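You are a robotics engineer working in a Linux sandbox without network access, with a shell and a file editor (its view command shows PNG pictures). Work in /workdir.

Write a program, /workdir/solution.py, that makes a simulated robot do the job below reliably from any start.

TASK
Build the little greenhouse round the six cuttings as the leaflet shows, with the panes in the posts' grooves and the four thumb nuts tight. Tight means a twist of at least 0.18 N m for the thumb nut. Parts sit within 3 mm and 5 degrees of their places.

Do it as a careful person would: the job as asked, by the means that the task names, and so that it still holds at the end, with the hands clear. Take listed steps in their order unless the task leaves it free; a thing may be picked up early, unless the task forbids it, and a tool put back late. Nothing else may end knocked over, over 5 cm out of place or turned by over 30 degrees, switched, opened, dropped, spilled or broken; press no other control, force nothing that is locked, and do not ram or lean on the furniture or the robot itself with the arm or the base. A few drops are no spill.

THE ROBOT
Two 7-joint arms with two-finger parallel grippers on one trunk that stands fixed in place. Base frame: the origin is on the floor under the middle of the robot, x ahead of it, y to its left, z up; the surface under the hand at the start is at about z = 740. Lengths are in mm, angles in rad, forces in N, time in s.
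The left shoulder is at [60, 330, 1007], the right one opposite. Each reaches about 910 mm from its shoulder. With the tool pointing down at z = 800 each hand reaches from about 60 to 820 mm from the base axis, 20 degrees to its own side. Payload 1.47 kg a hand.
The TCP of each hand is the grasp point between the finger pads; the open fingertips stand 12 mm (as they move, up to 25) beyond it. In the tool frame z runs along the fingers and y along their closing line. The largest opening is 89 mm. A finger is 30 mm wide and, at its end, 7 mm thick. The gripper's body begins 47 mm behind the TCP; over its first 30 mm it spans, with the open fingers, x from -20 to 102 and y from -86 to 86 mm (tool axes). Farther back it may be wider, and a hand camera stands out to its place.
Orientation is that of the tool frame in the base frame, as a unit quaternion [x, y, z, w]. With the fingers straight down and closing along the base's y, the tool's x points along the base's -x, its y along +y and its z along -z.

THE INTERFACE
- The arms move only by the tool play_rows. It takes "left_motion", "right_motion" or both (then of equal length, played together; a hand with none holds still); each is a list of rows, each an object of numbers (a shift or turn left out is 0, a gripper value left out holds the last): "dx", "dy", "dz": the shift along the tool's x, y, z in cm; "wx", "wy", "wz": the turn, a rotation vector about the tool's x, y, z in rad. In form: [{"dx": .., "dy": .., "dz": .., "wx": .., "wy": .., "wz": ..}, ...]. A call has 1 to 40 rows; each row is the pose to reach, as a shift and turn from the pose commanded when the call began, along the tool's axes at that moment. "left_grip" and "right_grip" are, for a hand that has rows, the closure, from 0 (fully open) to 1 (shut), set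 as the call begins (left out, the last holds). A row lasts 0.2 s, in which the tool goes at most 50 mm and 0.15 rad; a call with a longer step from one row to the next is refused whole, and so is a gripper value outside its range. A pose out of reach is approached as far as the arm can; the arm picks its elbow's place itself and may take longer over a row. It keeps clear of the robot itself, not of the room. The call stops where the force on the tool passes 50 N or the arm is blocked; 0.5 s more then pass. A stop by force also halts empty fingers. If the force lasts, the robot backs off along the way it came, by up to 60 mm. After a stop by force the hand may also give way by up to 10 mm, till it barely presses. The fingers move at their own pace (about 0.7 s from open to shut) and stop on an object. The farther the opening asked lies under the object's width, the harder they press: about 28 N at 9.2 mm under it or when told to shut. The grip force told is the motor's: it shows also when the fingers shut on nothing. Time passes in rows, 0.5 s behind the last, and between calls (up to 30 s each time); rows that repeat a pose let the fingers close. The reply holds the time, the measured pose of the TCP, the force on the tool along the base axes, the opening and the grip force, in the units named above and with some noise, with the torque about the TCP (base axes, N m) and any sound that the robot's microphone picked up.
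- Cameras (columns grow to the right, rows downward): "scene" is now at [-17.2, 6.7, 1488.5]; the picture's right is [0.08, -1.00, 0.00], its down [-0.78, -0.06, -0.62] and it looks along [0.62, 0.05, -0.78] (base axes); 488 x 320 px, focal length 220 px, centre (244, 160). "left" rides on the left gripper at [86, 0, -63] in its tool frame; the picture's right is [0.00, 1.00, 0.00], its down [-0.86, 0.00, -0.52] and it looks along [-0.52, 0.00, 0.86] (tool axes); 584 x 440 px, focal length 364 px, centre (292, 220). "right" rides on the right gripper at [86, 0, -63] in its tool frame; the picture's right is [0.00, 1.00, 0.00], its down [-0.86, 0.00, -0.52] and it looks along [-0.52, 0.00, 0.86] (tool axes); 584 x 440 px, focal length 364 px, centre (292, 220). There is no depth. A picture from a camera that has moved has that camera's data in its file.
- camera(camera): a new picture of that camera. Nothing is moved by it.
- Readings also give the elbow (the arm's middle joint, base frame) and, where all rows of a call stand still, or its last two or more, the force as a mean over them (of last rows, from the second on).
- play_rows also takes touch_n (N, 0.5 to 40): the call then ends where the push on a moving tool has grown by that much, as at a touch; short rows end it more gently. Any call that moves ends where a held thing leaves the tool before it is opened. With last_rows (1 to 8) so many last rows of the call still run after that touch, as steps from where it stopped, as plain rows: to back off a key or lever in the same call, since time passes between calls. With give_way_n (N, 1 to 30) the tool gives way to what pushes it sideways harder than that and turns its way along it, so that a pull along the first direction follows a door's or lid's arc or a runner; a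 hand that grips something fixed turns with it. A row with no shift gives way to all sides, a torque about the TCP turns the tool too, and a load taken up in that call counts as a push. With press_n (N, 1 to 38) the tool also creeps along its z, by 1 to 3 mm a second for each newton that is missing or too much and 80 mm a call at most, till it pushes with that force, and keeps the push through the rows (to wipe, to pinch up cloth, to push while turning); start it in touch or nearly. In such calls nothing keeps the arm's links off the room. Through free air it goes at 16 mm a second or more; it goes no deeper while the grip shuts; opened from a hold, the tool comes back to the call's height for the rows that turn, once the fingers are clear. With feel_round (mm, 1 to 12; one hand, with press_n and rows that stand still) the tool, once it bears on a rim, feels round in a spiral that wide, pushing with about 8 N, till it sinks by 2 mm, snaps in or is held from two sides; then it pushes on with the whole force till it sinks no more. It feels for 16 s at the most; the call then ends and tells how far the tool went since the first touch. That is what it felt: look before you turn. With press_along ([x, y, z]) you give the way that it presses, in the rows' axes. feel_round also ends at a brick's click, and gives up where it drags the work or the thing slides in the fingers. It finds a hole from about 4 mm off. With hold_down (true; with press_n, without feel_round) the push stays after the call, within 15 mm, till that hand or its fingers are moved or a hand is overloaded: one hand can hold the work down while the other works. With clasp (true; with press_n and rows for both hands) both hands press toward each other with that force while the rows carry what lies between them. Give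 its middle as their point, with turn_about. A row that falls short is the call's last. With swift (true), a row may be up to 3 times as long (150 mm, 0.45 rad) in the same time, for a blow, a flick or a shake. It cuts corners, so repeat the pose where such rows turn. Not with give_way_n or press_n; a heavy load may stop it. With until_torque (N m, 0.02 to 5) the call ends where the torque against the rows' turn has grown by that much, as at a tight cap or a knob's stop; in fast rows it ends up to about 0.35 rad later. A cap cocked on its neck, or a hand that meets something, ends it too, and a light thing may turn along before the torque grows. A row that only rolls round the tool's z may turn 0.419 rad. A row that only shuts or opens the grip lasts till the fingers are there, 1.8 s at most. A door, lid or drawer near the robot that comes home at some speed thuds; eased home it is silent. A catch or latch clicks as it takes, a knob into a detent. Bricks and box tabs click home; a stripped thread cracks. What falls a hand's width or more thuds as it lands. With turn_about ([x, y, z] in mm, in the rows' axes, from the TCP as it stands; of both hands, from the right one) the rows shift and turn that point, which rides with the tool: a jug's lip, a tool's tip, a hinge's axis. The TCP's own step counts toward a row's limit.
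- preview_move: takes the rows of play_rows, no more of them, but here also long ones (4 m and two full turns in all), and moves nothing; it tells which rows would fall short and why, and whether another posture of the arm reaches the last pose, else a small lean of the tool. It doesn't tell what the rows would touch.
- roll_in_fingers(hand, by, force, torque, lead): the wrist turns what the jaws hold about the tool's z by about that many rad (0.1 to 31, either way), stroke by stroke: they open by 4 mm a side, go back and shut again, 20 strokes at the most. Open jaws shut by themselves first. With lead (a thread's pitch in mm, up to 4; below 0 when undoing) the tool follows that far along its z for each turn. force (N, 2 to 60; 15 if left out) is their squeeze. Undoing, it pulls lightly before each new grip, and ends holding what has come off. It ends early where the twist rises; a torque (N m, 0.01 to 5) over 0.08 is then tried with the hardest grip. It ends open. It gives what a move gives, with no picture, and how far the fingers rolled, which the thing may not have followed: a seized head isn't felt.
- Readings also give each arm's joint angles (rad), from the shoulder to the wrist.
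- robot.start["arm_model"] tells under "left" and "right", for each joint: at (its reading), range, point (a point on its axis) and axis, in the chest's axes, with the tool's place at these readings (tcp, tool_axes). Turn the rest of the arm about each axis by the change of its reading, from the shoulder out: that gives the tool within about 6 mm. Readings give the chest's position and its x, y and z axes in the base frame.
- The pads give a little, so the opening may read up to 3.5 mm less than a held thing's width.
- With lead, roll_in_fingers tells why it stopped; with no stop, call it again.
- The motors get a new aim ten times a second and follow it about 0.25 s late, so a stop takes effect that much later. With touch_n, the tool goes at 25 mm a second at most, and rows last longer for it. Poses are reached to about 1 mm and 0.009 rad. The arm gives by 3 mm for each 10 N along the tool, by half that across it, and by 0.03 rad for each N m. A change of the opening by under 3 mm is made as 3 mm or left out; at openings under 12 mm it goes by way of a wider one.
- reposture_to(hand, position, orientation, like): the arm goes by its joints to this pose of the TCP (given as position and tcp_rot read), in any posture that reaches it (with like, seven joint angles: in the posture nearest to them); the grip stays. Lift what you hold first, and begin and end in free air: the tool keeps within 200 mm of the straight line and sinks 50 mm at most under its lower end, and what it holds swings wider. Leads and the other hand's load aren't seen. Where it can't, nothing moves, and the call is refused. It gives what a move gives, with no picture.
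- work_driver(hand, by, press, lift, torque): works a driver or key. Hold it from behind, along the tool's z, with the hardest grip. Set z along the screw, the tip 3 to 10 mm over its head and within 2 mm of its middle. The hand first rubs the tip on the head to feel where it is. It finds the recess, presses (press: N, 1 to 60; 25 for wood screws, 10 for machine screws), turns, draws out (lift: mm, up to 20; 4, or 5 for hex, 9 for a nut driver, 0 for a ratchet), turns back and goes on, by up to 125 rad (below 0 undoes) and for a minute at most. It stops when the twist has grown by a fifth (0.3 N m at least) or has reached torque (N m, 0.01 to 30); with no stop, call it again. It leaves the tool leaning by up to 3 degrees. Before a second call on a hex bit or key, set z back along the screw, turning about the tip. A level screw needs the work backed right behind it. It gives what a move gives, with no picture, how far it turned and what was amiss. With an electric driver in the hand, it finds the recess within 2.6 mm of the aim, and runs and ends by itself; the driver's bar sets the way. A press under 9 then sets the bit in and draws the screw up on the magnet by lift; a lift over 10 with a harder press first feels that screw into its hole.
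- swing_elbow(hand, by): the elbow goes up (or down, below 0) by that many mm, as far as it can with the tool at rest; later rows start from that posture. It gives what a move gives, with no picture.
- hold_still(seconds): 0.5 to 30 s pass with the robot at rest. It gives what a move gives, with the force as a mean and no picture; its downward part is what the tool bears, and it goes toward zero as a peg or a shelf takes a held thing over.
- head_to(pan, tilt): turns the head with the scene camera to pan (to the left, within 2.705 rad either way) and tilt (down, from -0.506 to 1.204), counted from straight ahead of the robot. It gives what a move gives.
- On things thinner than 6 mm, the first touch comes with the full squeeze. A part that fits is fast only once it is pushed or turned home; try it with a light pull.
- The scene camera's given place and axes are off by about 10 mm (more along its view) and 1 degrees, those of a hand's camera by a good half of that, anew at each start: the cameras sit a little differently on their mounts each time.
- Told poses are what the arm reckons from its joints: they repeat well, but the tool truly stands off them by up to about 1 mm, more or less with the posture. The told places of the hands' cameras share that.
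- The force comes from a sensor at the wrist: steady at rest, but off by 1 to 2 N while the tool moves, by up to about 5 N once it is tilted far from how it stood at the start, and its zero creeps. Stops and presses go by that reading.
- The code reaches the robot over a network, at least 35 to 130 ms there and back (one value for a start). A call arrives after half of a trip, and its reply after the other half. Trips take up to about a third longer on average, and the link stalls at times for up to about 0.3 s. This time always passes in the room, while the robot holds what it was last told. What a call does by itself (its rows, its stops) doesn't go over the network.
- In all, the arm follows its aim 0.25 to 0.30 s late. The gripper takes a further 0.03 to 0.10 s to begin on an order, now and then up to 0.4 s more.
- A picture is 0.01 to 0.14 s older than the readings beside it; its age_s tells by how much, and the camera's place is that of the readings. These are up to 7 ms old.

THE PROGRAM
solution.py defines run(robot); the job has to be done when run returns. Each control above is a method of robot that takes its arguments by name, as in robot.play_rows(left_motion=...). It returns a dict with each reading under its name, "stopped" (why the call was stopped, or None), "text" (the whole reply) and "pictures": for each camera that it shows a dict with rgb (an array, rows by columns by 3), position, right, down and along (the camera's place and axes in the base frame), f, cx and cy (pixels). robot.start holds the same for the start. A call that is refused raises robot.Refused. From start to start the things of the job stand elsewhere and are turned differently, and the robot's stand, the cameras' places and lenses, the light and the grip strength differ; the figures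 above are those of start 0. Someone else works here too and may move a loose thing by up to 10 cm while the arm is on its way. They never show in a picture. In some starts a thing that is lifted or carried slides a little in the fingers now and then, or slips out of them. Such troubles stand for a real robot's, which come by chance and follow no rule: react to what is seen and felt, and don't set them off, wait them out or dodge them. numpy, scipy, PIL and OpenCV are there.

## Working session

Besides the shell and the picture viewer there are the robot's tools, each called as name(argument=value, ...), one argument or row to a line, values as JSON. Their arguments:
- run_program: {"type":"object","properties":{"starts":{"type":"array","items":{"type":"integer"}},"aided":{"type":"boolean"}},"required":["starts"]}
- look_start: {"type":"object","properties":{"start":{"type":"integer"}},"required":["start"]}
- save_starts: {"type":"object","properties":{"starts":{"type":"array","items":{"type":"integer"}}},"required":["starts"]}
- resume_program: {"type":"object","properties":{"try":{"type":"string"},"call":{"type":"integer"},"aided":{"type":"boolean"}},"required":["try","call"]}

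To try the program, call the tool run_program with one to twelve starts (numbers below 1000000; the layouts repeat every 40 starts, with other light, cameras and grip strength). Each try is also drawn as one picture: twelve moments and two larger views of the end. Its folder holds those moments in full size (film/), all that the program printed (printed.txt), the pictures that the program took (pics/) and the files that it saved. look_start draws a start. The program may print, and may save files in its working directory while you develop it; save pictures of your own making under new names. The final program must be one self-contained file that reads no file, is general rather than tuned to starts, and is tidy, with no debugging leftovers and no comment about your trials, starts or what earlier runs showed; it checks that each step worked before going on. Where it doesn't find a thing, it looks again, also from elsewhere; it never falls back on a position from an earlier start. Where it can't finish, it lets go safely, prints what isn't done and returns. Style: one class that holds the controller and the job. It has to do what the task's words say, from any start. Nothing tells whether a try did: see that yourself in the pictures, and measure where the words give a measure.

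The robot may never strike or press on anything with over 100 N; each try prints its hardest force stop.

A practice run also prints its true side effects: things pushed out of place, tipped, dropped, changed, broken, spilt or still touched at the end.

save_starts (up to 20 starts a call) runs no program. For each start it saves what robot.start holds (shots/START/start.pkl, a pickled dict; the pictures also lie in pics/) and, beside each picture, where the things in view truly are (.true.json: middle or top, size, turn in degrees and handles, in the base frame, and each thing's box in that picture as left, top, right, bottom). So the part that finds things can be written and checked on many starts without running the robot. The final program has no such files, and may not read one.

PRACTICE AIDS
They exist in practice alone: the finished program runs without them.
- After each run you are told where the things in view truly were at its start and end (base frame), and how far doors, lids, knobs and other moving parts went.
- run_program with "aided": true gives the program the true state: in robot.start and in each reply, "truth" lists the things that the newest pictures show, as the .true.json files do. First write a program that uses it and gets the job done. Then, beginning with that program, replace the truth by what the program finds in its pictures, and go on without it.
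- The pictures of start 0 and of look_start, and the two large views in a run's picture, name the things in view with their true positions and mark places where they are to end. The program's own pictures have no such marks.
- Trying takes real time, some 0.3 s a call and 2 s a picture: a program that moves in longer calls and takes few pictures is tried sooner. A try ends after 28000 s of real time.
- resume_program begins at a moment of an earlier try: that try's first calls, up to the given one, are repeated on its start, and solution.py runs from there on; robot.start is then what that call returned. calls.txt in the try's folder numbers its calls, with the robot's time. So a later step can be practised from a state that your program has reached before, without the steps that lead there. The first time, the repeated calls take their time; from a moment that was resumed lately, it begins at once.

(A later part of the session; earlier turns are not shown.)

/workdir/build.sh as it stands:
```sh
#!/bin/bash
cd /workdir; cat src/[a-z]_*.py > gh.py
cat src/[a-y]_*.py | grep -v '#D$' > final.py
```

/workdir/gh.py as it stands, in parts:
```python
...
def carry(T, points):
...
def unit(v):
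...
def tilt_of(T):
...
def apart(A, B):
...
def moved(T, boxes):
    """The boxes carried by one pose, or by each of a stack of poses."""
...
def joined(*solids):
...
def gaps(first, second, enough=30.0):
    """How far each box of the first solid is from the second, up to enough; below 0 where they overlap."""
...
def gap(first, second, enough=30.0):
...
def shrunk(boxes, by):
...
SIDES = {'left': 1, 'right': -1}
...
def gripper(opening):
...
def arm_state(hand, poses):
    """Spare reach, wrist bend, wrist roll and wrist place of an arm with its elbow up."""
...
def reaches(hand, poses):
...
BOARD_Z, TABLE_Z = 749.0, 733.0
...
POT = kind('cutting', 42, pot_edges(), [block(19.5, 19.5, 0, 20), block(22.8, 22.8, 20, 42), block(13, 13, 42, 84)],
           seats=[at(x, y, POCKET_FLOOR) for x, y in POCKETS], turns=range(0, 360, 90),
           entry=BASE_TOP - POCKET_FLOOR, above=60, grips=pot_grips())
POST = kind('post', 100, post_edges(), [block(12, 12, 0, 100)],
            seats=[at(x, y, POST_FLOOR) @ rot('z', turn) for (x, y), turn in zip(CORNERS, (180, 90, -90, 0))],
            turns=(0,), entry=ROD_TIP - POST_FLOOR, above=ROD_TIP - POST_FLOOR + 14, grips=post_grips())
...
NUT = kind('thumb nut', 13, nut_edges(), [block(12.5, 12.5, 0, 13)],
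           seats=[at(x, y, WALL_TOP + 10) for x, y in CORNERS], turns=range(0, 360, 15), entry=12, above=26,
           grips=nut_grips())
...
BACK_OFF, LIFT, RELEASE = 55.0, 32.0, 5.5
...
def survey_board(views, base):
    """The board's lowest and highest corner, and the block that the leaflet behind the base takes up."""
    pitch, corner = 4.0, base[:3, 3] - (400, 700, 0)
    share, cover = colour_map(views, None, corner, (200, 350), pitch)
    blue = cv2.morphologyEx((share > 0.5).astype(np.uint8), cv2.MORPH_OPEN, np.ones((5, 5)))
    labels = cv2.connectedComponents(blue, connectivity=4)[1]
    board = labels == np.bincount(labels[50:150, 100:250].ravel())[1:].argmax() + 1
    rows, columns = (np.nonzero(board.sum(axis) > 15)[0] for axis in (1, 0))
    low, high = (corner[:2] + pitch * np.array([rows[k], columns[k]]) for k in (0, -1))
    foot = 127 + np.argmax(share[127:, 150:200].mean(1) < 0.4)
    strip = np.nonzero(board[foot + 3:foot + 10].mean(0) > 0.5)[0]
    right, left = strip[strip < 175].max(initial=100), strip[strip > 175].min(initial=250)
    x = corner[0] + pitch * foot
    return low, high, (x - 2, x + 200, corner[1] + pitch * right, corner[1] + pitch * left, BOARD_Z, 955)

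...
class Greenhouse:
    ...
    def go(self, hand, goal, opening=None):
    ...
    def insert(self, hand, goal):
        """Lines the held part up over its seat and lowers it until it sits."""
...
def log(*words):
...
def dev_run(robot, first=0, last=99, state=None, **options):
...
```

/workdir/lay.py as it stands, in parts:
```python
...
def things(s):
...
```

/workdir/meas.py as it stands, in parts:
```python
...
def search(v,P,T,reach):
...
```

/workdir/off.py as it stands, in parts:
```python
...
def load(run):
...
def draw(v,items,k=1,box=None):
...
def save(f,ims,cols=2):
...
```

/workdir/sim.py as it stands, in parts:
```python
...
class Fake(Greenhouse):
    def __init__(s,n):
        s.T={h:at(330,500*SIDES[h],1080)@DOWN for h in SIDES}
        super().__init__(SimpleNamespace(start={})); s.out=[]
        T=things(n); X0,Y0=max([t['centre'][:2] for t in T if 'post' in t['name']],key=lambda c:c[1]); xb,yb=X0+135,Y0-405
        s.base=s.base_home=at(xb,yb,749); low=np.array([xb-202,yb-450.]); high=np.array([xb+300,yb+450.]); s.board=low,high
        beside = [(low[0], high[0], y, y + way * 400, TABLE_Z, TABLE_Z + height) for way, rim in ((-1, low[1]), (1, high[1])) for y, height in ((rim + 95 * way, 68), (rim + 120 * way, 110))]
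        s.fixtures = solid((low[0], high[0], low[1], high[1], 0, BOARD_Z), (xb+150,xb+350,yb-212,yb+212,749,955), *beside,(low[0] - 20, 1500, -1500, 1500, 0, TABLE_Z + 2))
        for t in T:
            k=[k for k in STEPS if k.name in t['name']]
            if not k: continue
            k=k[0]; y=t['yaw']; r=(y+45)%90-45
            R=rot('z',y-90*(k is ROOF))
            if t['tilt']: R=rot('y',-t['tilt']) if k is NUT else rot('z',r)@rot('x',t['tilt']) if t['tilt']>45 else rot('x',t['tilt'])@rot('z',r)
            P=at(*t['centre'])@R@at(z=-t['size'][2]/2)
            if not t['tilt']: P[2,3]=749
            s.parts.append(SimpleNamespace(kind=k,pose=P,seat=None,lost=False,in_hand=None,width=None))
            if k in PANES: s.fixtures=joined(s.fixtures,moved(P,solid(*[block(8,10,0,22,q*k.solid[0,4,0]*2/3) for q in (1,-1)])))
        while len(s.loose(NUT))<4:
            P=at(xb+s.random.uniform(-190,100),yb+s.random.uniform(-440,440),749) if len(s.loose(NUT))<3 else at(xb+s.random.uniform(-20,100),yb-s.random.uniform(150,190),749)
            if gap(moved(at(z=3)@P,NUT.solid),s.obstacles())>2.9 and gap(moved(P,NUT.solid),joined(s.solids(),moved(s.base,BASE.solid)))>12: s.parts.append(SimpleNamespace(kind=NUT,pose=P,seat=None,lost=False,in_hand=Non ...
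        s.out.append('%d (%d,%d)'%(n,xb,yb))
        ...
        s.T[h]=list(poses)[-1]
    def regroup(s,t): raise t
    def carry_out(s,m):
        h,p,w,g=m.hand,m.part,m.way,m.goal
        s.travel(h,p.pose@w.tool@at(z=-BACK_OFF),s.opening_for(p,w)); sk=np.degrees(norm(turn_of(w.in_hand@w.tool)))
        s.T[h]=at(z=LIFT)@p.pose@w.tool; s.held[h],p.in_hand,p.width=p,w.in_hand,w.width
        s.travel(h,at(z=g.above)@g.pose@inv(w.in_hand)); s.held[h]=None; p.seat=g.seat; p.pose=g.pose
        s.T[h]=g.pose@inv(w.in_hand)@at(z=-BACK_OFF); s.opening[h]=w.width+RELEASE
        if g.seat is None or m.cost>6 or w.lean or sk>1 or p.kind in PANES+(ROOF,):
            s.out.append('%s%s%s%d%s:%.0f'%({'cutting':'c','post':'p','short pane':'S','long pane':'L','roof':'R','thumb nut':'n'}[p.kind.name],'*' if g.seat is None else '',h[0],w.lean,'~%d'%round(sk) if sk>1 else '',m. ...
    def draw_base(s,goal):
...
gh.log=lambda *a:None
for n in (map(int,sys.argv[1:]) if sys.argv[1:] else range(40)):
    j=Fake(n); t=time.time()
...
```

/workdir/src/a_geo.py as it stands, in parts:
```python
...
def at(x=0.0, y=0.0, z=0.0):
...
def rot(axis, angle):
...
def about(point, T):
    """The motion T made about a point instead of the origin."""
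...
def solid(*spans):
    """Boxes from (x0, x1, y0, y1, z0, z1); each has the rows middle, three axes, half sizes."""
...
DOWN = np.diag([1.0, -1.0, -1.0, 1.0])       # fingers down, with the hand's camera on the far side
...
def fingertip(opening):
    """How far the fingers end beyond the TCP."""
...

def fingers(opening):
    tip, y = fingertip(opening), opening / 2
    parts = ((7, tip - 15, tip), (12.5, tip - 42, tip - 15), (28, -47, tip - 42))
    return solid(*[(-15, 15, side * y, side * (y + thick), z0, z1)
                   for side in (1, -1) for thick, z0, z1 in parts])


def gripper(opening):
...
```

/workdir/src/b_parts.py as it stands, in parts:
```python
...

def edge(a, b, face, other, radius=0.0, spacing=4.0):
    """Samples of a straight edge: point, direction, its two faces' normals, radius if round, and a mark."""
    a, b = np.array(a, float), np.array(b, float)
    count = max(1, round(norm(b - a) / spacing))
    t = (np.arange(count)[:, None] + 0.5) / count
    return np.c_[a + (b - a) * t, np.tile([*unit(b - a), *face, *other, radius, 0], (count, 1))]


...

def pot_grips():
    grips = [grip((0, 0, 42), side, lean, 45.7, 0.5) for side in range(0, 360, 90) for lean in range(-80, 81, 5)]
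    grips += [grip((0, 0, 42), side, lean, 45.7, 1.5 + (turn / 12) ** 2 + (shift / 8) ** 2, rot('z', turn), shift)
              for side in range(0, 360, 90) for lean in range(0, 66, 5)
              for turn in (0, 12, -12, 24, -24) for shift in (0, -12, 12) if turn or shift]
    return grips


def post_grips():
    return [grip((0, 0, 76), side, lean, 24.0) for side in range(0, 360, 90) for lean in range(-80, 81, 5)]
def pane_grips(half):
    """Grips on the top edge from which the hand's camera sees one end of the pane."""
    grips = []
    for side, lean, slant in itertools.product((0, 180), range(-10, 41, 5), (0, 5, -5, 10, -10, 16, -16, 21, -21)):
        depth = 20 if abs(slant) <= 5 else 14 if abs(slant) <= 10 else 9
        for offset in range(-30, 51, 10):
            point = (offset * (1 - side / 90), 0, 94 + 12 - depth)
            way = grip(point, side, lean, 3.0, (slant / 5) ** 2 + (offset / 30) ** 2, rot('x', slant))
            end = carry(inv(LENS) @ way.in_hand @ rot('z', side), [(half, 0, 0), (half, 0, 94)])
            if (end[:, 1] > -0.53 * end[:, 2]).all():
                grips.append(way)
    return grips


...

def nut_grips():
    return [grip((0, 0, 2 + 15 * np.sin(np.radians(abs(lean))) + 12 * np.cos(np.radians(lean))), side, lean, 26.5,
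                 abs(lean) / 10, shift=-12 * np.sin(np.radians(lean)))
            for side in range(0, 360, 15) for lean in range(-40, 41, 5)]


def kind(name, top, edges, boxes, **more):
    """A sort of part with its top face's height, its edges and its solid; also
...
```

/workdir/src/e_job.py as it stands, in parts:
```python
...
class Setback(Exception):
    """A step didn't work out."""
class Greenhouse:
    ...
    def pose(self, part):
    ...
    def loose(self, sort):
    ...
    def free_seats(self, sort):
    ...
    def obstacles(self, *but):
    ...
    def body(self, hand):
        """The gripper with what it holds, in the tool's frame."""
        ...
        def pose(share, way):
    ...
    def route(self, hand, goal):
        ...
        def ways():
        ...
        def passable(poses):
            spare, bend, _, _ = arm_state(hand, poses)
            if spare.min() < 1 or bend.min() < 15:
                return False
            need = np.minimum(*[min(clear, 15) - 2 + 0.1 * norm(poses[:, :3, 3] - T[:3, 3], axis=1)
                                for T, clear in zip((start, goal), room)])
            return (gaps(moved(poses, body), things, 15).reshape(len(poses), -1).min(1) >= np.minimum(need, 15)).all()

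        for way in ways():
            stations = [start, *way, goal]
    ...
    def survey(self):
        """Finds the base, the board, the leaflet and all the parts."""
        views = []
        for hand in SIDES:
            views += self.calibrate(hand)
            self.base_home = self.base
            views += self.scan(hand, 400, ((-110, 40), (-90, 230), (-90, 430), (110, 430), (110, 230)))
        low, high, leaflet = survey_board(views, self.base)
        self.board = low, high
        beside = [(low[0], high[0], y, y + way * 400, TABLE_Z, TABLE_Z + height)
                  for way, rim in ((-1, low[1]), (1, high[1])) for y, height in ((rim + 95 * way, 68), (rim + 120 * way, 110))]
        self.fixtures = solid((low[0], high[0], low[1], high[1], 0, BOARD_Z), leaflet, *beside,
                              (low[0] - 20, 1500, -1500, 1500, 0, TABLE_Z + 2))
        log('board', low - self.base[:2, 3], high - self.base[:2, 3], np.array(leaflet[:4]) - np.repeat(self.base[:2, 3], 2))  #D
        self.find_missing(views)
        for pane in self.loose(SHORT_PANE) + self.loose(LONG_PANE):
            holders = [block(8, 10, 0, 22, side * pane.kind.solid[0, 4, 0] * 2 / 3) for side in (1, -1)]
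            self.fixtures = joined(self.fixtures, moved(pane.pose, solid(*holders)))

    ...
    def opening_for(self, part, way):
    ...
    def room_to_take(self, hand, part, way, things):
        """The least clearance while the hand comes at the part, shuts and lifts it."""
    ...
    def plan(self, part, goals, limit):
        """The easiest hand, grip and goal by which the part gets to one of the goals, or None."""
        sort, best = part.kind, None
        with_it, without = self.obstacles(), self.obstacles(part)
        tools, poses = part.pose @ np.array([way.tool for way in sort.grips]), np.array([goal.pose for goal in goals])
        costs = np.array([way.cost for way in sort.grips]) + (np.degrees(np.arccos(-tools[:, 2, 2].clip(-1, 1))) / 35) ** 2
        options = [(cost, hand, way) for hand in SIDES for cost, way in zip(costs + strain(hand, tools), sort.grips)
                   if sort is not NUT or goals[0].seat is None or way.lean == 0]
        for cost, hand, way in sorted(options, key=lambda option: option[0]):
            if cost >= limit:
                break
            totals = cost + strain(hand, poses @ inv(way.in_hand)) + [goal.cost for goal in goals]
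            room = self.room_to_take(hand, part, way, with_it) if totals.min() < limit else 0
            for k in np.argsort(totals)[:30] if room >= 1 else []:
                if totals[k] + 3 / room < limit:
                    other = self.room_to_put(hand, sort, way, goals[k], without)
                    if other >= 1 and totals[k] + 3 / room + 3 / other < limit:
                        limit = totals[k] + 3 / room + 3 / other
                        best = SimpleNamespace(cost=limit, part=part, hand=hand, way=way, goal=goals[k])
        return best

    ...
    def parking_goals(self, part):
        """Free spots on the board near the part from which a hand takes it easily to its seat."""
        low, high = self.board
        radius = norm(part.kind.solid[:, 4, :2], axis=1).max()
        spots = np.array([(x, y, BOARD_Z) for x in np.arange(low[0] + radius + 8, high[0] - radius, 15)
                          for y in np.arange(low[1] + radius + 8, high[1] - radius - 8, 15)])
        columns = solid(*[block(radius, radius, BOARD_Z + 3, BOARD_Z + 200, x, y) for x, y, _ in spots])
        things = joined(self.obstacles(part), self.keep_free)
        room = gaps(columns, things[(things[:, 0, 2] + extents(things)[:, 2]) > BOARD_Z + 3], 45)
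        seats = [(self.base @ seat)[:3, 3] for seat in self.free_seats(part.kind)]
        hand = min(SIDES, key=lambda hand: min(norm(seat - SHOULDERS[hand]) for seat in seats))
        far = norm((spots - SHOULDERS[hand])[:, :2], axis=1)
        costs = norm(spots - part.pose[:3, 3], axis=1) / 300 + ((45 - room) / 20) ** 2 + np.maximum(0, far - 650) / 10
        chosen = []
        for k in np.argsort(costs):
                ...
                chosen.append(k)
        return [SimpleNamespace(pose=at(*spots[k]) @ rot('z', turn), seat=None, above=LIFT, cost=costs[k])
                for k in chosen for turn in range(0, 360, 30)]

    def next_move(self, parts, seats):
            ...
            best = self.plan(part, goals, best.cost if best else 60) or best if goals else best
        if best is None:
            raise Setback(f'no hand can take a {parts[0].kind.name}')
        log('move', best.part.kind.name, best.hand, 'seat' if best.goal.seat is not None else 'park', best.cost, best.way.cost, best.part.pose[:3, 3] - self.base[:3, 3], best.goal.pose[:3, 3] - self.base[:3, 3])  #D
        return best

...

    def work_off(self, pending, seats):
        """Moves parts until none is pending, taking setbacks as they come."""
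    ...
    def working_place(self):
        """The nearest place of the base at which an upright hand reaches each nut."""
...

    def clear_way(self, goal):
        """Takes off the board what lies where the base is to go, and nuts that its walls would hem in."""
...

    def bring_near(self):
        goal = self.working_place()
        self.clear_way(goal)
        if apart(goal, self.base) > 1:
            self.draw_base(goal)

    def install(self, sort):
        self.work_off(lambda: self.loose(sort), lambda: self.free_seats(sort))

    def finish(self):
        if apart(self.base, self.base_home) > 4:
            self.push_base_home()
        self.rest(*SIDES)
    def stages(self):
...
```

View /workdir/v/a.png

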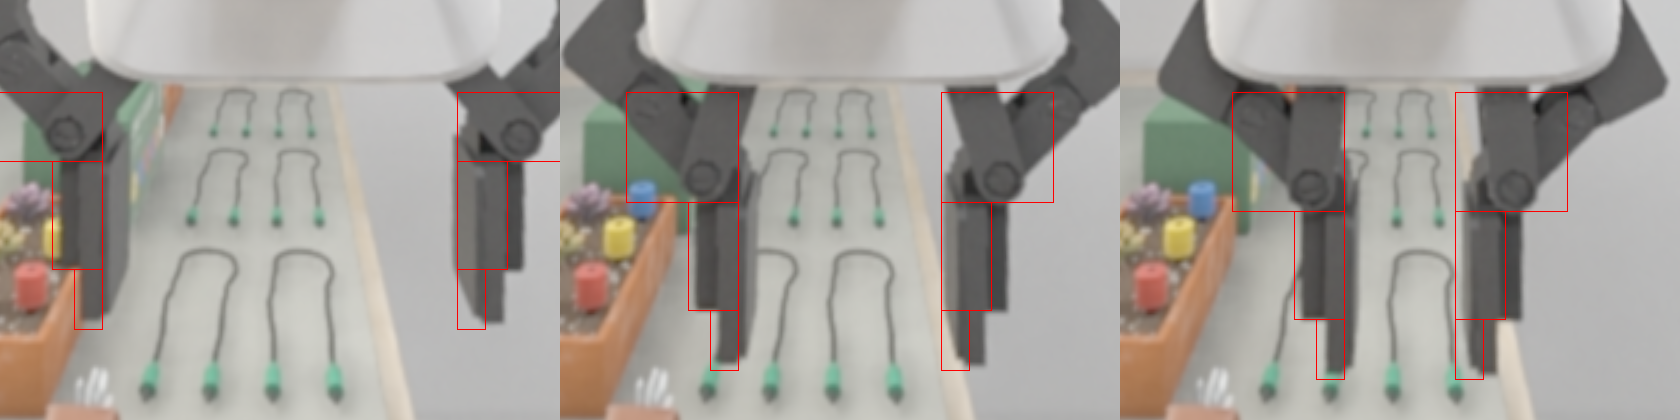

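```bash
cd /workdir; cat > ed.py <<'E'
A='/workdir/src/a_geo.py'; B='/workdir/src/b_parts.py'; C='/workdir/src/c_sight.py'; J='/workdir/src/e_job.py'; Z='/workdir/src/z_dev.py'
def sub(f,a,b,cnt=1):
    s=open(f).read(); assert a in s,(f,a); open(f,'w').write(s.replace(a,b,cnt))
def fn(f,name,new):
    """replace a whole function/method by name"""
    import re
    s=open(f).read(); m=re.search(r'^( *)(@staticmethod\n *)?def %s\('%name,s,re.M); assert m,name
    ind=m.group(1); rest=s[m.end():]
    e=re.search(r'\n\n+(?=%s(?:def |class |@|# -|[A-Z_]+[ ,])|def |class |[A-Z_]+[ ,])'%ind,rest)
    end=m.end()+(e.start()+1 if e else len(rest))
    new=new.strip('\n')+'\n' if new.strip() else ''
    tail=s[end:] if new else s[end:].lstrip('\n')
    open(f,'w').write(s[:m.start()]+new+tail)
E
python3 - <<'E'
from ed import *
fn(A,'fingers','''
def fingers(opening):
    tip, y = fingertip(opening), opening / 2
    marks, thick = np.maximum(tip - np.array([0, 13.5, 42, 51, 55, 62, 80]), -50), (7, 12.5, 15.5, 20, 27, 40)
    return solid(*[(-15, 15, side * y, side * (y + thick[k]), marks[k + 1], marks[k])
                   for side in (1, -1) for k in range(6)])
''')
fn(B,'grip','''
def grip(point, side, lean, width, cost=0.0, depth=12.0, shift=0.0, skew=np.eye(4)):
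    """A way to hold a part: the tool turned to a side and leaning, its tips a depth beyond the point.

    The tool may come at the part askew, and the closing pads then turn it square.
    """
    tool = at(*point) @ rot('z', side) @ rot('y', -lean) @ DOWN @ at(x=shift, z=depth - fingertip(width))
    return SimpleNamespace(tool=about(point, skew) @ tool, in_hand=inv(tool), width=width, lean=lean,
                           cost=cost + (lean / 20) ** 2)
''')
fn(B,'pot_grips','''
def pot_grips():
    sides = range(0, 360, 90)
    square = itertools.product(sides, range(-80, 81, 5), (18, 11))
    askew = itertools.product(sides, range(0, 66, 5), (0, 12, -12, 24, -24), (0, 12, -12))
    return ([grip((0, 0, 42), side, lean, 45.7, (18 - depth) / 10, depth) for side, lean, depth in square]
            + [grip((0, 0, 42), side, lean, 45.7, 1.5 + (turn / 12) ** 2 + abs(shift) / 6, 11, shift, rot('z', turn))
               for side, lean, turn, shift in askew if turn or shift])
''')
sub(B,"(offset / 30) ** 2, rot('x', slant))","(offset / 30) ** 2, skew=rot('x', slant))")
fn(B,'nut_grips','''
def nut_grips():
    return [grip((0, 0, 8), side, lean, 26.5, abs(lean) / 10 + abs(shift) / 7 + (6 - depth) / 3, depth, shift)
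            for side in range(0, 360, 15) for lean in (0, 5, 10, 15, 20, 30, -10, -20, -30)
            for depth in (6, 3) for shift in (0, 7, -7)]
''')
sub(J,"goals[0].seat is None or way.lean == 0]","goals[0].seat is None or way.cost == 0]")
E
./build.sh; sed -i "s/if g.seat is None or m.cost>6 or w.lean or sk>1/if g.seat is None or m.cost>6 or abs(w.lean)>15 or sk>1/; s/    def regroup(s,t): raise t/    def regroup(s,t): raise t\n    def next_move(s,a,b):\n        if len(s.out)>22: raise Setback('loop')\n        return super().next_move(a,b)/" sim.py
cat > sims.sh <<'E'
python3 sim.py $(seq 0 2 39) > /tmp/s1.txt 2>&1 & python3 sim.py $(seq 1 2 39) > /tmp/s2.txt 2>&1; wait; cat /tmp/s1.txt /tmp/s2.txt | sort -n
E
OMP_NUM_THREADS=1 bash sims.sh | cut -c1-170
```

```text
0 (615,65) FAIL no hand can take a thumb nut 1s
1 (715,15) n*l0:3 FAIL no hand can take a thumb nut 1s
2 (715,65) FAIL no hand can take a thumb nut 0s
3 (715,15) n*l0:6 drag95 FAIL no hand can take a cutting 2s
4 (715,-35) n*r0:4 drag100 c*r-55:11 Sr0:1 Sr5:1 Lr0~5:3 Lr15~16:14 Rl0:1 n*r5:5 9s
5 (715,-35) n*r0:4 FAIL no hand can take a thumb nut 1s
6 (665,115) drag80 c*r20~12:9 Sr0:1 Sr25:3 Lr5:2 Lr30~5:6 Rl0:1 n*r0:3 n*r20:8 8s
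7 (665,65) FAIL no hand can take a thumb nut 1s
8 (665,-35) n*r5:5 drag50 FAIL no hand can take a cutting 3s
9 (715,-35) drag100 c*r-5:2 Sr0:1 Sr5:1 Lr0~5:3 Lr15~16:14 Rl0:1 FAIL the right hand has no clear way 6s
10 (615,-35) n*r0:5 cr0~12:5 pr25:3 Sr0:1 Sr5:1 Lr0:2 Lr15:3 Rl0:2 10s
11 (615,65) FAIL no hand can take a thumb nut 1s
12 (715,-35) drag100 cr0~12:4 cr0~12:5 Sr0:1 Sr5:1 Lr0~5:3 Lr15~16:14 Rl5:1 n*r0:4 n*r-20:11 8s
13 (665,15) drag45 FAIL no hand can take a cutting 2s
14 (565,-85) FAIL no hand can take a thumb nut 1s
15 (665,115) n*r0:5 drag80 c*r20~12:10 Sr0:1 Sr25:3 Lr5:2 Lr30~5:6 Rl0:1 n*r0:3 n*r0:3 10s
16 (615,15) FAIL the left hand has no clear way 2s
17 (665,115) n*l0:3 n*r5:5 drag80 FAIL no hand can take a cutting 3s
18 (715,65) n*l0:3 drag115 cr5~12:5 FAIL no hand can take a cutting 2s
19 (615,115) drag30 c*r-60:12 Sr0:1 Sr25:3 Lr0:1 Lr30:5 Rl0:1 n*r0:3 8s
20 (565,-85) FAIL the right hand has no clear way 3s
21 (665,15) drag45 Sr0:1 Sr10:2 Lr0:1 Lr25~5:5 Rl0:1 6s
22 (565,115) FAIL no hand can take a cutting 3s
23 (565,-35) c*r-50:11 Sr-5:1 Sr0:1 Lr0:2 Lr0:2 Rl0:1 n*r-10:8 8s
24 (715,65) drag115 c*r-5:6 c*r-10:8 Sr0:1 Sr15:2 Lr-5~5:4 Lr25~16:15 Rl15:3 n*r20:9 n*r5:4 7s
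25 (615,-85) n*r0:4 drag25 FAIL the right hand has no clear way 3s
26 (565,115) FAIL no hand can take a thumb nut 1s
27 (715,-35) n*r0:3 drag100 c*r-55:11 Sr0:1 Sr5:1 Lr0~5:3 Lr15~16:14 Rl10:2 n*r5:5 9s
28 (565,65) FAIL no hand can take a cutting 3s
29 (665,-35) drag50 c*r40~12:15 Sr0:1 Sr5:1 Lr0:2 Lr15~5:4 Rl0:1 n*l0:5 9s
30 (615,-35) FAIL no hand can take a cutting 2s
31 (565,15) FAIL no hand can take a thumb nut 1s
32 (565,-35) FAIL no hand can take a thumb nut 1s
33 (565,15) FAIL no hand can take a thumb nut 1s
34 (615,115) n*l0:4 n*r0:4 drag30 Sr0:1 Sr25:3 Lr0:1 Lr30:5 Rl0:1 n*r0:3 13s
35 (665,65) n*l0:3 drag65 c*r-15:4 c*r20:9 Sr0:1 Sr15:2 Lr0:1 Lr25~5:5 Rl0:1 9s
36 (565,65) FAIL the right hand has no clear way 3s
37 (665,65) n*r0:3 FAIL no hand can take a thumb nut 2s
38 (565,-35) Sr-5:1 Sr0:1 Lr0:2 Lr0:2 Rl0:1 n*r0:3 8s
39 (715,-85) drag125 c*r-50:10 Sr0:1 Sr0:1 Lr0~5:3 Lr0~16:13 Rl0:1 n*r0:4 9s
```

```bash
cd /workdir; python3 - <<'E'
s=open('sim.py').read()
s=s.replace("for n in (map(int","def main():\n  for n in (map(int")+"if __name__=='__main__': main()\n"
open('sim.py','w').write(s)
E
cat > diag.py <<'E'
from sim import *
def hits(b,things):
    g=gaps(b,things,8); k=g.argmin(); m=gaps(things,b[k:k+1],8).argmin(); return 'box%d/%.1f vs %s'%(k,g[k],np.round(things[m,0]-j.base_home[:3,3]))
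for n in map(int,sys.argv[1:]):
    j=Fake(n); last={}
    nm=j.next_move
    def wrapnm(p,s): last['p']=p; last['m']=None; last['m']=nm(p,s); return last['m']
    j.next_move=wrapnm
    try:
        for st in j.stages()[1:-1]: st()
    except Setback as e:
        print(n,e); m=last['m']
        if m is not None:
            h=m.hand; print('   ',m.part.kind.name,h,m.way.lean,m.part.pose[:3,3]-j.base_home[:3,3],'held' if j.held[h] else 'empty',j.T[h][:3,3],arm_state(h,j.T[h])[:3],hits(moved(j.T[h],j.body(h)),j.obstacles())); 
            G=at(z=m.goal.above)@m.goal.pose@inv(m.way.in_hand) if j.held[h] else m.part.pose@m.way.tool@at(z=-BACK_OFF); print('    goal',G[:3,3],arm_state(h,G)[:3],hits(moved(G,j.body(h)),j.obstacles())); continue
        for p in last['p']:
            R=[(j.room_to_take(h,p,w,j.obstacles()),gap(moved(p.pose@w.tool,gripper(j.opening_for(p,w))),j.obstacles(),8),h,w) for h in SIDES for w in p.kind.grips if reaches(h,p.pose@w.tool)]
            ok=[r for r in R if r[0]>=1]; print('   ',p.pose[:3,3]-j.base_home[:3,3],tilt_of(p.pose),'reach',len(R),'take',len(ok),sorted({r[3].lean for r in ok}),'spots',len(j.parking_goals(p))//12)
            if not ok and R:
                r=max(R,key=lambda r:r[1]); print('      best',r[2],r[3].lean,hits(moved(p.pose@r[3].tool,gripper(j.opening_for(p,r[3]))),j.obstacles()))
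E
python3 diag.py 0 14 3 8 13 30 17 18 22 28 9 16 20 25 36
```

```text
0 no hand can take a thumb nut
    [  82.89 -151.34    0.  ] 0.0 reach 1007 take 0 [] spots 6
      best right 5 box13/-1.8 vs [  32. -180.   63.]
14 no hand can take a thumb nut
    [  82.89 -151.34    0.  ] 0.0 reach 958 take 0 [] spots 6
      best right 5 box7/-0.9 vs [ 0.  0. 11.]
3 no hand can take a cutting
    [-176.91 -459.41    8.88] 83.0 reach 604 take 3 [-80, -75] spots 6
8 no hand can take a cutting
    [-169.65 -471.36    7.59] 67.0 reach 697 take 13 [-80, -75, -70, -65, -60, -55, 80] spots 6
13 no hand can take a cutting
    [-167.54 -469.26    8.64] 70.0 reach 609 take 12 [-80, -75, -70, -65, -60, -55, 80] spots 6
30 no hand can take a cutting
    [ -28.35 -471.36    7.59] 67.0 reach 482 take 13 [-80, -75, -70, -65, -60, -55, 80] spots 6
17 no hand can take a cutting
    [ 107. -166.    0.] 8.537736462515939e-07 reach 344 take 0 [] spots 6
      best left 45 box12/-3.7 vs [250.   0. 103.]
    [ 202. -278.    0.] 0.0 reach 88 take 0 [] spots 6
      best right 25 box12/-1.9 vs [250.   0. 103.]
18 no hand can take a cutting
    [ -78.63 -454.47    8.88] 83.0 reach 418 take 3 [-80, -75] spots 6
    [ 177. -381.    0.] 1.7075472925031877e-06 reach 110 take 0 [] spots 6
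      best right 35 box13/-2.5 vs [ 120. -300.   47.]
22 no hand can take a cutting
    [ 178. -273.    0.] 1.2074182697257333e-06 reach 540 take 0 [] spots 6
      best right 0 box16/-2.0 vs [250.   0. 103.]
28 no hand can take a cutting
    [ -61.08 -453.55    8.88] 83.0 reach 657 take 4 [-80, -75] spots 6
9 the right hand has no clear way
    thumb nut right 0 [-187.  184.    0.] held [528.   149.   808.01] (array([53.29]), array([60.46]), array([-2.67])) box12/6.6 vs [-100.    0.  121.]
    goal [ 690.   -138.    928.01] (array([42.55]), array([74.2]), array([-1.95])) box0/8.0 vs [  49.    0. -374.]
16 the left hand has no clear way
    cutting right 0 [ -96. -406.    0.] empty [ 330. -500. 1080.] (array([247.06]), array([84.07]), array([32.2])) box0/8.0 vs [  49.    0. -374.]
    goal [ 519.   -391.    851.48] (array([251.2]), array([44.22]), array([-32.43])) box0/8.0 vs [  49.    0. -374.]
20 the right hand has no clear way
    cutting right 0 [ 203. -270.    0.] empty [ 596.   -137.73  859.25] (array([137.77]), array([56.15]), array([65.45])) box0/8.0 vs [  49.    0. -374.]
    goal [ 769.67 -366.88  858.48] (array([6.68]), array([78.5]), array([-79.02])) box16/7.7 vs [250.   0. 103.]
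25 the right hand has no clear way
    cutting right 0 [-164.  -71.    0.] held [ 451.   -156.    828.48] (array([290.33]), array([38.68]), array([-21.99])) box0/8.0 vs [  49.    0. -374.]
    goal [559.   -85.   864.48] (array([157.76]), array([52.65]), array([-26.15])) box0/8.0 vs [  49.    0. -374.]
36 the right hand has no clear way
    cutting right 0 [ -24. -197.    0.] held [ 541.   -132.    828.48] (array([199.49]), array([44.59]), array([68.63])) box0/8.0 vs [  49.    0. -374.]
    goal [534.   123.   864.48] (array([59.9]), array([64.76]), array([46.3])) box0/8.0 vs [  49.    0. -374.]
```

```bash
cd /workdir; cat > t9.py <<'E'
from off import *
V,tr,B=pickle.load(open(glob.glob('/tmp/01?_start53.pkl')[0],'rb'))
b=B[:3,3]
def model(x,h,ang,w):
    top=(x+h*np.tan(np.radians(ang)),h); n=unit(np.array([-1,0,np.tan(np.radians(ang))]))
    return np.vstack([edge((x,s*w,2),(top[0],s*w,h),n,n,spacing=8) for s in (1,-1)]+[edge((x,-w,2),(x,w,2),n,n,spacing=8),edge((top[0],-w,h),(top[0],w,h),n,n,spacing=8)])
vs=[v for v in V if v.tag!='cal']
ims=[draw(v,[(model(152,200,20,208),B)]) for v in (vs[3],vs[4],vs[8],vs[9])]+[draw(v,[(model(152,200,20,208),B)]) for v in V[:2]]
save('v/a.png',ims,3)
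E
python3 t9.py
```

```text
(no output)
```

View /workdir/v/a.png

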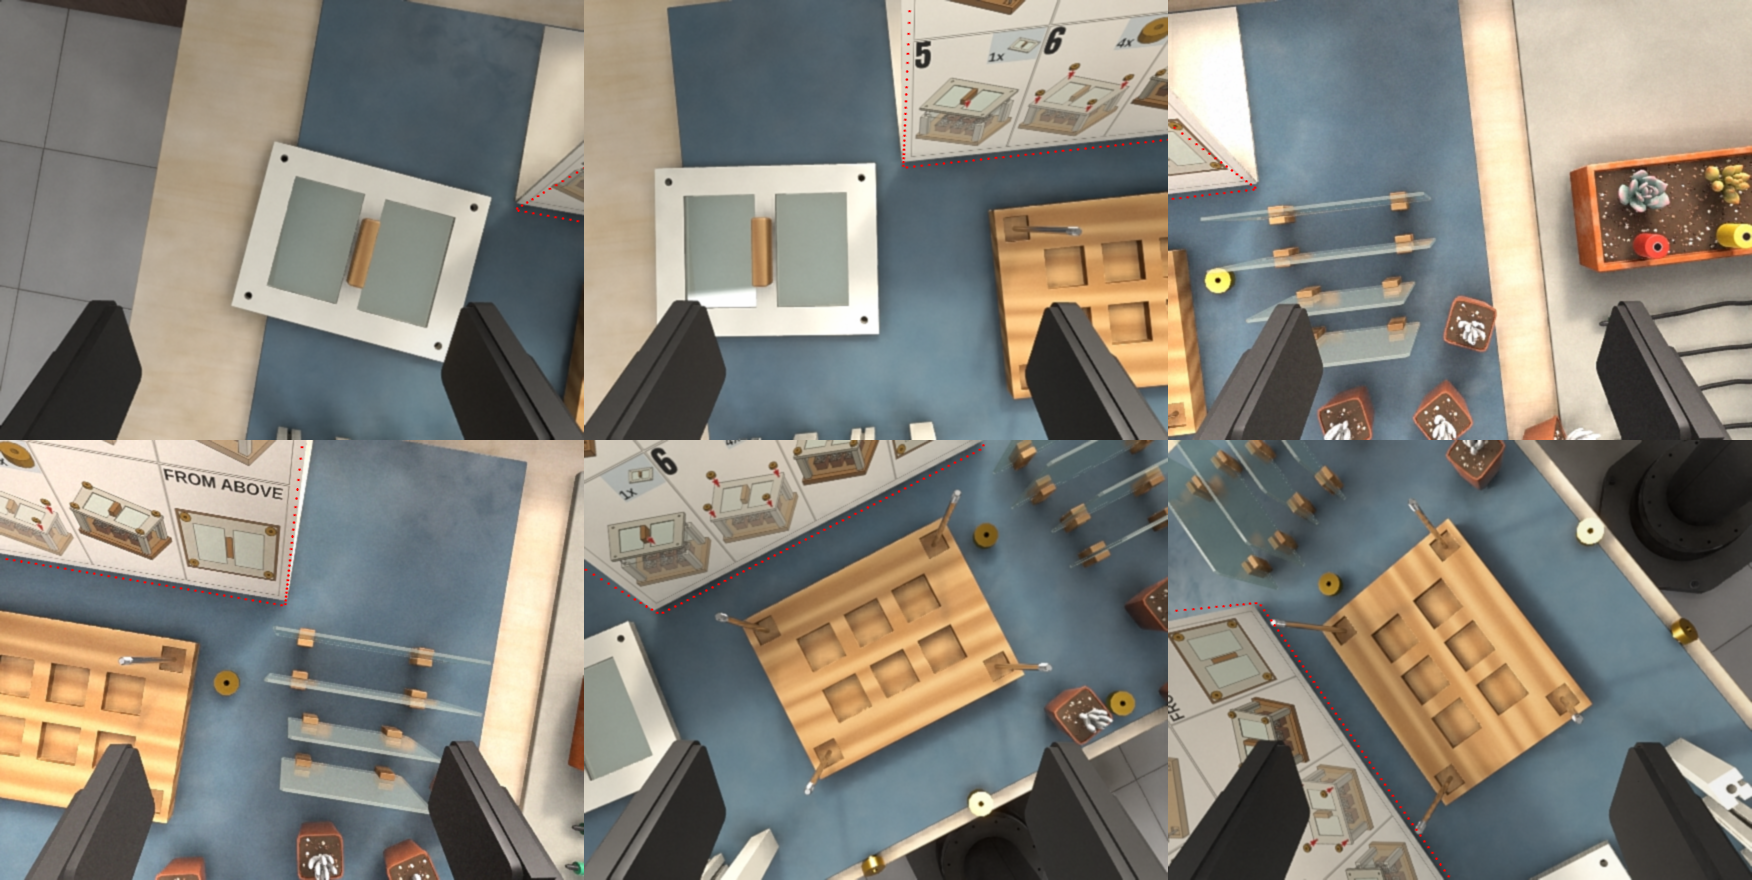

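```bash
cd /workdir; python3 - <<'E'
from ed import *
fn(A,'fingers','''
def fingers(opening):
    tip, y = fingertip(opening), opening / 2
    marks, thick = np.maximum(tip - np.array([0, 13.5, 42, 51, 55, 61, 67, 80]), -50), (7, 12.5, 15.5, 19, 25, 32, 42)
    return solid(*[(-15, 15, side * y, side * (y + thick[k]), marks[k + 1], marks[k])
                   for side in (1, -1) for k in range(7)])
''')
sub(C,'''    x = corner[0] + pitch * foot
    return low, high, (x - 2, x + 200, corner[1] + pitch * right, corner[1] + pitch * left, BOARD_Z, 955)''',
'''    leaning = at(corner[0] + pitch * foot, corner[1], BOARD_Z) @ rot('y', LEAFLET_LEAN)
    return low, high, moved(leaning, solid((-2, 150, pitch * right, pitch * left, -20, LEAFLET_HEIGHT)))''')
sub(C,"and the block that the leaflet","and the solid that the leaflet")
sub(B,"UP = np","LEAFLET_LEAN, LEAFLET_HEIGHT = 20.0, 235.0\nUP = np")
sub(J,'''        self.board = low, high
        beside = [(low[0], high[0], y, y + way * 400, TABLE_Z, TABLE_Z + height)
                  for way, rim in ((-1, low[1]), (1, high[1])) for y, height in ((rim + 95 * way, 68), (rim + 120 * way, 110))]
        self.fixtures = solid((low[0], high[0], low[1], high[1], 0, BOARD_Z), leaflet, *beside,
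                              (low[0] - 20, 1500, -1500, 1500, 0, TABLE_Z + 2))
        log('board', low - self.base[:2, 3], high - self.base[:2, 3], np.array(leaflet[:4]) - np.repeat(self.base[:2, 3], 2))  #D''',
'''        self.board, self.fixtures = (low, high), joined(leaflet, furniture(low, high))
        log('board', low - self.base[:2, 3], high - self.base[:2, 3], carry(inv(self.base), leaflet[0, 0] - leaflet[0, 1] * 74 - leaflet[0, 3] * 107.5), leaflet[0, 4, 1])  #D''')
sub(B,"def edge(a",'''def furniture(low, high):
    """The board between two corners and the table, with room left for whatever stands beside the board."""
    beside = [(low[0], high[0], rim + way * far, rim + way * 500, TABLE_Z, TABLE_Z + height)
              for way, rim in ((-1, low[1]), (1, high[1])) for far, height in ((98, 68), (122, 108))]
    return solid((low[0], high[0], low[1], high[1], 0, BOARD_Z), (low[0] - 20, 1500, -1500, 1500, 0, TABLE_Z + 1), *beside)


def edge(a''')
sub(J,'''            need = np.minimum(*[min(clear, 15) - 2 + 0.1 * norm(poses[:, :3, 3] - T[:3, 3], axis=1)
                                for T, clear in zip((start, goal), room)])
            return (gaps(moved(poses, body), things, 15).reshape(len(poses), -1).min(1) >= np.minimum(need, 15)).all()

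        for way in ways():''','''            need = np.minimum(*[min(0.6 * clear, clear - 1) + 0.15 * norm(poses[:, :2, 3] - T[:2, 3], axis=1)
                                for T, clear in zip((start, goal), room)])
            return (gaps(moved(poses, body), things, 15).reshape(len(poses), -1).min(1) >= np.minimum(need, 15)).all()

        for way in ways():''')
sub(J,'''        return [SimpleNamespace(pose=at(*spots[k]) @ rot('z', turn), seat=None, above=LIFT, cost=costs[k])
                for k in chosen for turn in range(0, 360, 30)]''','''        stands = [(at(), 0)]
        if part.kind is POT and tilt_of(part.pose) > 45:
            stands += [(rot('z', side) @ about((17, 0, 0), rot('y', tilt)) @ rot('z', -side), tilt / 4)
                       for side in range(0, 360, 90) for tilt in (10, 20)]
        return [SimpleNamespace(pose=at(*spots[k]) @ rot('z', turn) @ stand, seat=None, above=LIFT, cost=costs[k] + cost)
                for k in chosen for turn in range(0, 360, 30) for stand, cost in stands]''')
sub(J,"for k in np.argsort(totals)[:30] if room >= 1 else []:","for k in np.argsort(totals) if room >= 1 else []:")
fn(J,'clear_way','''
    def near_base(self, sort, margin):
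        """The loose parts that lie within a margin of where the base is or is to go."""
        return [part for part in self.loose(sort) if gap(moved(part.pose, sort.solid), self.keep_free, 99) < margin]

    def clear_way(self):
        """Parks the nuts that lie in the base's way, and puts the pots that do into their pockets."""
        def next_move():
            moves = [self.next_move(self.near_base(POT, 12), self.free_seats(POT)[::-1][:3]),
                     self.next_move(self.near_base(NUT, 6), [])]
            return moves[0] or moves[1] or self.next_move(self.loose(POT), self.free_seats(POT)[2:])

        self.work_off(lambda: self.near_base(POT, 12) + self.near_base(NUT, 6), next_move)
''')
fn(J,'work_off','''
    def work_off(self, pending, next_move):
        """Moves parts until none is pending, taking setbacks as they come."""
        for _ in range(24):
            if not pending():
                return
            try:
                move = next_move()
                if move is None:
                    raise Setback(f'no hand can take a {pending()[0].kind.name}')
                self.carry_out(move)
            except Setback as trouble:
                self.regroup(trouble)
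        raise Setback('too many setbacks')
''')
sub(J,'''        if best is None:
            raise Setback(f'no hand can take a {parts[0].kind.name}')
        log('move', best.part''','''        best and log('move', best.part''')
fn(J,'bring_near','''
    def bring_near(self):
        goal = self.working_place()
        self.keep_free = moved(goal, solid((-96, 96 + apart(goal, self.base), -124, 124, 0, 200)))
        if apart(goal, self.base) > 1:
            self.clear_way()
            self.draw_base(goal)
''')
fn(J,'install','''
    def install(self, sort):
        if sort is POST:
            self.work_off(lambda: self.near_base(NUT, 25), lambda: self.next_move(self.near_base(NUT, 25), []))
        self.work_off(lambda: self.loose(sort), lambda: self.next_move(self.loose(sort), self.free_seats(sort)))
''')
sub(J,"things = joined(self.obstacles(part), self.keep_free)","things = joined(self.obstacles(part), shrunk(self.keep_free, -18))")
sub('sim.py',"s.fixtures = solid((low[0], high[0], low[1], high[1], 0, BOARD_Z), (xb+150,xb+350,yb-212,yb+212,749,955), *beside,(low[0] - 20, 1500, -1500, 1500, 0, TABLE_Z + 2))","s.fixtures=joined(furniture(low,high),moved(at(xb+152,yb,749)@rot('y',20),solid((-2,150,-212,212,-20,235))))")
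sub('diag.py',"def wrapnm(p,s): last['p']=p; last['m']=None; last['m']=nm(p,s); return last['m']","def wrapnm(p,s): last['p']=p or last.get('p'); last['m']=None; last['m']=nm(p,s); return last['m']")
E
./build.sh; export OMP_NUM_THREADS=1; bash sims.sh | cut -c1-170 | sed 's/ S[rl][-0-9:]*//g'
```

```text
0 (615,65) drag15 FAIL the right hand has no clear way 2s
1 (715,15) n*l0:3 drag95 c*r-75:29 c*r0:8 n*r15:11 pr20:3 Lr0~5:3 Lr25~16:15 Rl5:1 n*l-10:8 7s
2 (715,65) drag115 c*r-15:7 FAIL no hand can take a thumb nut 1s
3 (715,15) drag95 c*r-75:20 c*r0:1 n*l0:6 pr20:3 Lr0~5:3 Lr25~16:15 Rl0:2 n*r5:4 7s
4 (715,-35) n*r0:4 drag100 c*r-55:11 Lr0~5:3 Lr15~16:14 Rl0:1 n*r5:5 9s
5 (715,-35) n*r0:3 drag100 c*r10:1 n*r10:6 Lr0~5:3 Lr15~16:14 Rl10:2 n*r5:5 7s
6 (665,115) drag80 c*r20~12:9 Lr5:2 Lr30~5:6 Rl0:1 n*r0:3 n*r20:8 6s
7 (665,65) drag65 c*r0:2 c*r20~24:11 n*r5:5 Lr0:1 Lr25~5:5 Rl0:1 8s
8 (665,-35) drag50 c*r-50:10 n*r5:4 Lr0:2 Lr15~5:4 Rl0:1 n*r0:4 7s
9 (715,-35) drag100 c*r-5:2 Lr0~5:3 Lr15~16:14 Rl0:1 n*r5:5 6s
10 (615,-35) cr0~12:5 n*r0:4 pl30:5 Lr0:2 Lr15:3 Rl0:2 10s
11 (615,65) drag15 n*r0:3 Lr0:1 Lr25:4 Rl0:1 8s
12 (715,-35) drag100 cr0~12:4 Lr0~5:3 Lr15~16:14 Rl5:1 n*r0:4 n*r10:7 6s
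13 (665,15) drag45 c*r-55:16 Lr0:1 Lr25~5:5 Rl0:1 6s
14 (565,-85) n*r0:3 pr20:3 Lr0:1 Lr0:2 Rl0:1 n*l0:4 8s
15 (665,115) drag80 c*r20~12:9 n*r0:5 Lr5:2 Lr30~5:6 Rl0:1 n*r0:3 n*r0:3 8s
16 (615,15) FAIL the right hand has no clear way 2s
17 (665,115) n*l0:3 drag80 c*l30~12:8 c*r30~12:11 n*r0:3 Lr5:2 Lr30~5:6 Rl0:1 13s
18 (715,65) drag115 c*r-75:23 c*l0:4 FAIL no hand can take a cutting 2s
19 (615,115) drag30 c*r-60:12 Lr0:1 Lr30:5 Rl0:1 n*r0:3 8s
20 (565,-85) cr20:6 c*r-5:2 pr20:3 Lr0:1 Lr0:2 Rl0:1 7s
21 (665,15) drag45 Lr0:1 Lr25~5:5 Rl0:1 6s
22 (565,115) cr20~12:7 Lr0:1 Lr25:4 Rl0:1 n*l5:3 8s
23 (565,-35) c*r-50:10 n*r0:3 pl20:3 Lr0:2 Lr0:2 Rl0:1 n*r0:3 10s
24 (715,65) drag115 c*r-5:6 c*r-10:8 Lr-5~5:4 Lr25~16:15 Rl15:3 n*r15:7 n*r5:4 6s
25 (615,-85) drag25 n*r0:4 pr-30:5 Lr0:1 Lr0:2 Rl0:1 n*r-10:6 7s
26 (565,115) cr15~12:7 n*r0:3 Lr0:1 Lr25:4 Rl0:1 n*r0:3 8s
27 (715,-35) n*r0:3 drag100 c*r-50:11 Lr0~5:3 Lr15~16:14 Rl10:2 n*r5:5 10s
28 (565,65) FAIL no hand can take a cutting 2s
29 (665,-35) drag50 c*r40~12:15 Lr0:2 Lr15~5:4 Rl0:1 n*l0:5 7s
30 (615,-35) c*r-50:10 n*l0:3 n*r0:3 n*r10:7 pl30:5 Lr0:2 Lr15:3 Rl0:1 13s
31 (565,15) n*r0:3 Lr0:1 Lr5:2 Rl0:1 9s
32 (565,-35) n*r0:3 pl20:3 Lr0:2 Lr0:2 Rl0:1 10s
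33 (565,15) c*r-15:3 c*r-10:2 n*r0:3 Lr0:1 Lr5:2 Rl0:1 n*r5:5 9s
34 (615,115) n*l0:4 drag30 n*r0:4 Lr0:1 Lr30:5 Rl0:1 n*r0:3 13s
35 (665,65) drag65 c*r-15:4 c*r20:9 n*l0:3 Lr0:1 Lr25~5:5 Rl0:1 8s
36 (565,65) c*r-80:21 c*r-80:22 Lr0:1 Lr15:2 Rl0:1 n*r-10:5 10s
37 (665,65) drag65 c*r-55:11 c*r-75:21 c*l5:1 n*r5:5 n*l0:6 Lr0:1 Lr25~5:5 Rl0:1 n*l0:4 11s
38 (565,-35) pl20:3 Lr0:2 Lr0:2 Rl0:1 n*r0:3 8s
39 (715,-85) drag125 c*r-50:10 Lr0~5:3 Lr0~16:13 Rl0:1 n*r0:4 9s
```

```bash
cd /workdir; cat > mk.sh <<'E'
#!/bin/bash
# mk.sh "args to dev_run"
cd /workdir; ./build.sh
cat > solution.py <<EOF2
import sys; sys.path.insert(0,'/workdir')
import gh
def run(robot): gh.dev_run(robot, $1)
EOF2
E
chmod +x mk.sh; ./mk.sh "max_setbacks=2"
```

```text
(no output)
```

run_program(
  starts=[21],
  aided=true,
)

```text
start 21: the program ran to its end; ended at 376 s after 243 calls; force stops 0; side effects: none; picture: runs/016_start21/film.png
truly, at the start (base frame, mm): cocoon cutting middle [479.0, -164.0, 791.0], turned 158.0 degrees; cocoon cutting middle [598.0, -460.0, 782.0], turned -7.0 degrees; cocoon cutting middle [683.0, -403.0, 791.0], turned -113.0 degrees; cocoon cutting middle [507.0, -252.0, 791.0], turned -86.0 degrees; cocoon cutting middle [583.0, -290.0, 791.0], turned -90.0 degrees; cocoon cutting middle [514.0, -325.0, 791.0], turned 93.0 degrees; corner post middle [530.0, 420.0, 799.0], turned 0.0 degrees; corner post middle [530.0, 358.0, 799.0], turned -180.0 degrees; corner post middle [530.0, 296.0, 799.0], turned -90.0 degrees; corner post middle [530.0, 234.0, 799.0], turned 90.0 degrees; long pane middle [785.0, -285.0, 796.0], turned -90.0 degrees; long pane middle [740.0, -285.0, 796.0], turned -90.0 degrees; short pane middle [695.0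, -285.0, 796.0], turned -90.0 degrees; short pane middle [650.0, -285.0, 796.0], turned -90.0 degrees; greenhouse roof middle [695.0, 315.0, 765.0], turned -90.0 degrees; thumb nut middle [509.0, 184.0, 755.0], turned -15.0 degrees
truly, at the end (base frame, mm): cocoon cutting middle [594.0, -42.0, 805.0], turned -180.0 degrees; cocoon cutting middle [656.0, 16.0, 805.0], turned 0.0 degrees; cocoon cutting middle [592.0, 73.0, 805.0], turned -90.0 degrees; cocoon cutting middle [656.0, -43.0, 805.0], turned 0.0 degrees; cocoon cutting middle [593.0, 17.0, 805.0], turned -90.0 degrees; cocoon cutting middle [656.0, 74.0, 805.0], turned -180.0 degrees; corner post middle [530.0, 420.0, 799.0], turned 0.0 degrees; corner post middle [634.0, 207.0, 809.0], turned -178.0 degrees; corner post middle [530.0, 296.0, 799.0], turned -90.0 degrees; corner post middle [530.0, 234.0, 799.0], turned 90.0 degrees; long pane middle [785.0, -285.0, 796.0], turned -90.0 degrees; long pane middle [740.0, -285.0, 796.0], turned -90.0 degrees; short pane middle [695.0, -285.0, 796.0], turned -90.0 degrees; short pane middle [650.0, -285.0, 796.0], turned -90.0 degrees; greenhouse roof middle [695.0, 315.0, 765.0], turned -90.0 degrees; thumb nut middle [509.0, 184.0, 755.0], turned -15.0 degrees
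Setback: a cutting is not where it was
Setback: a cutting slipped out
Setback: a post slipped out
FAILED RuntimeError('too many: a post slipped out')
```

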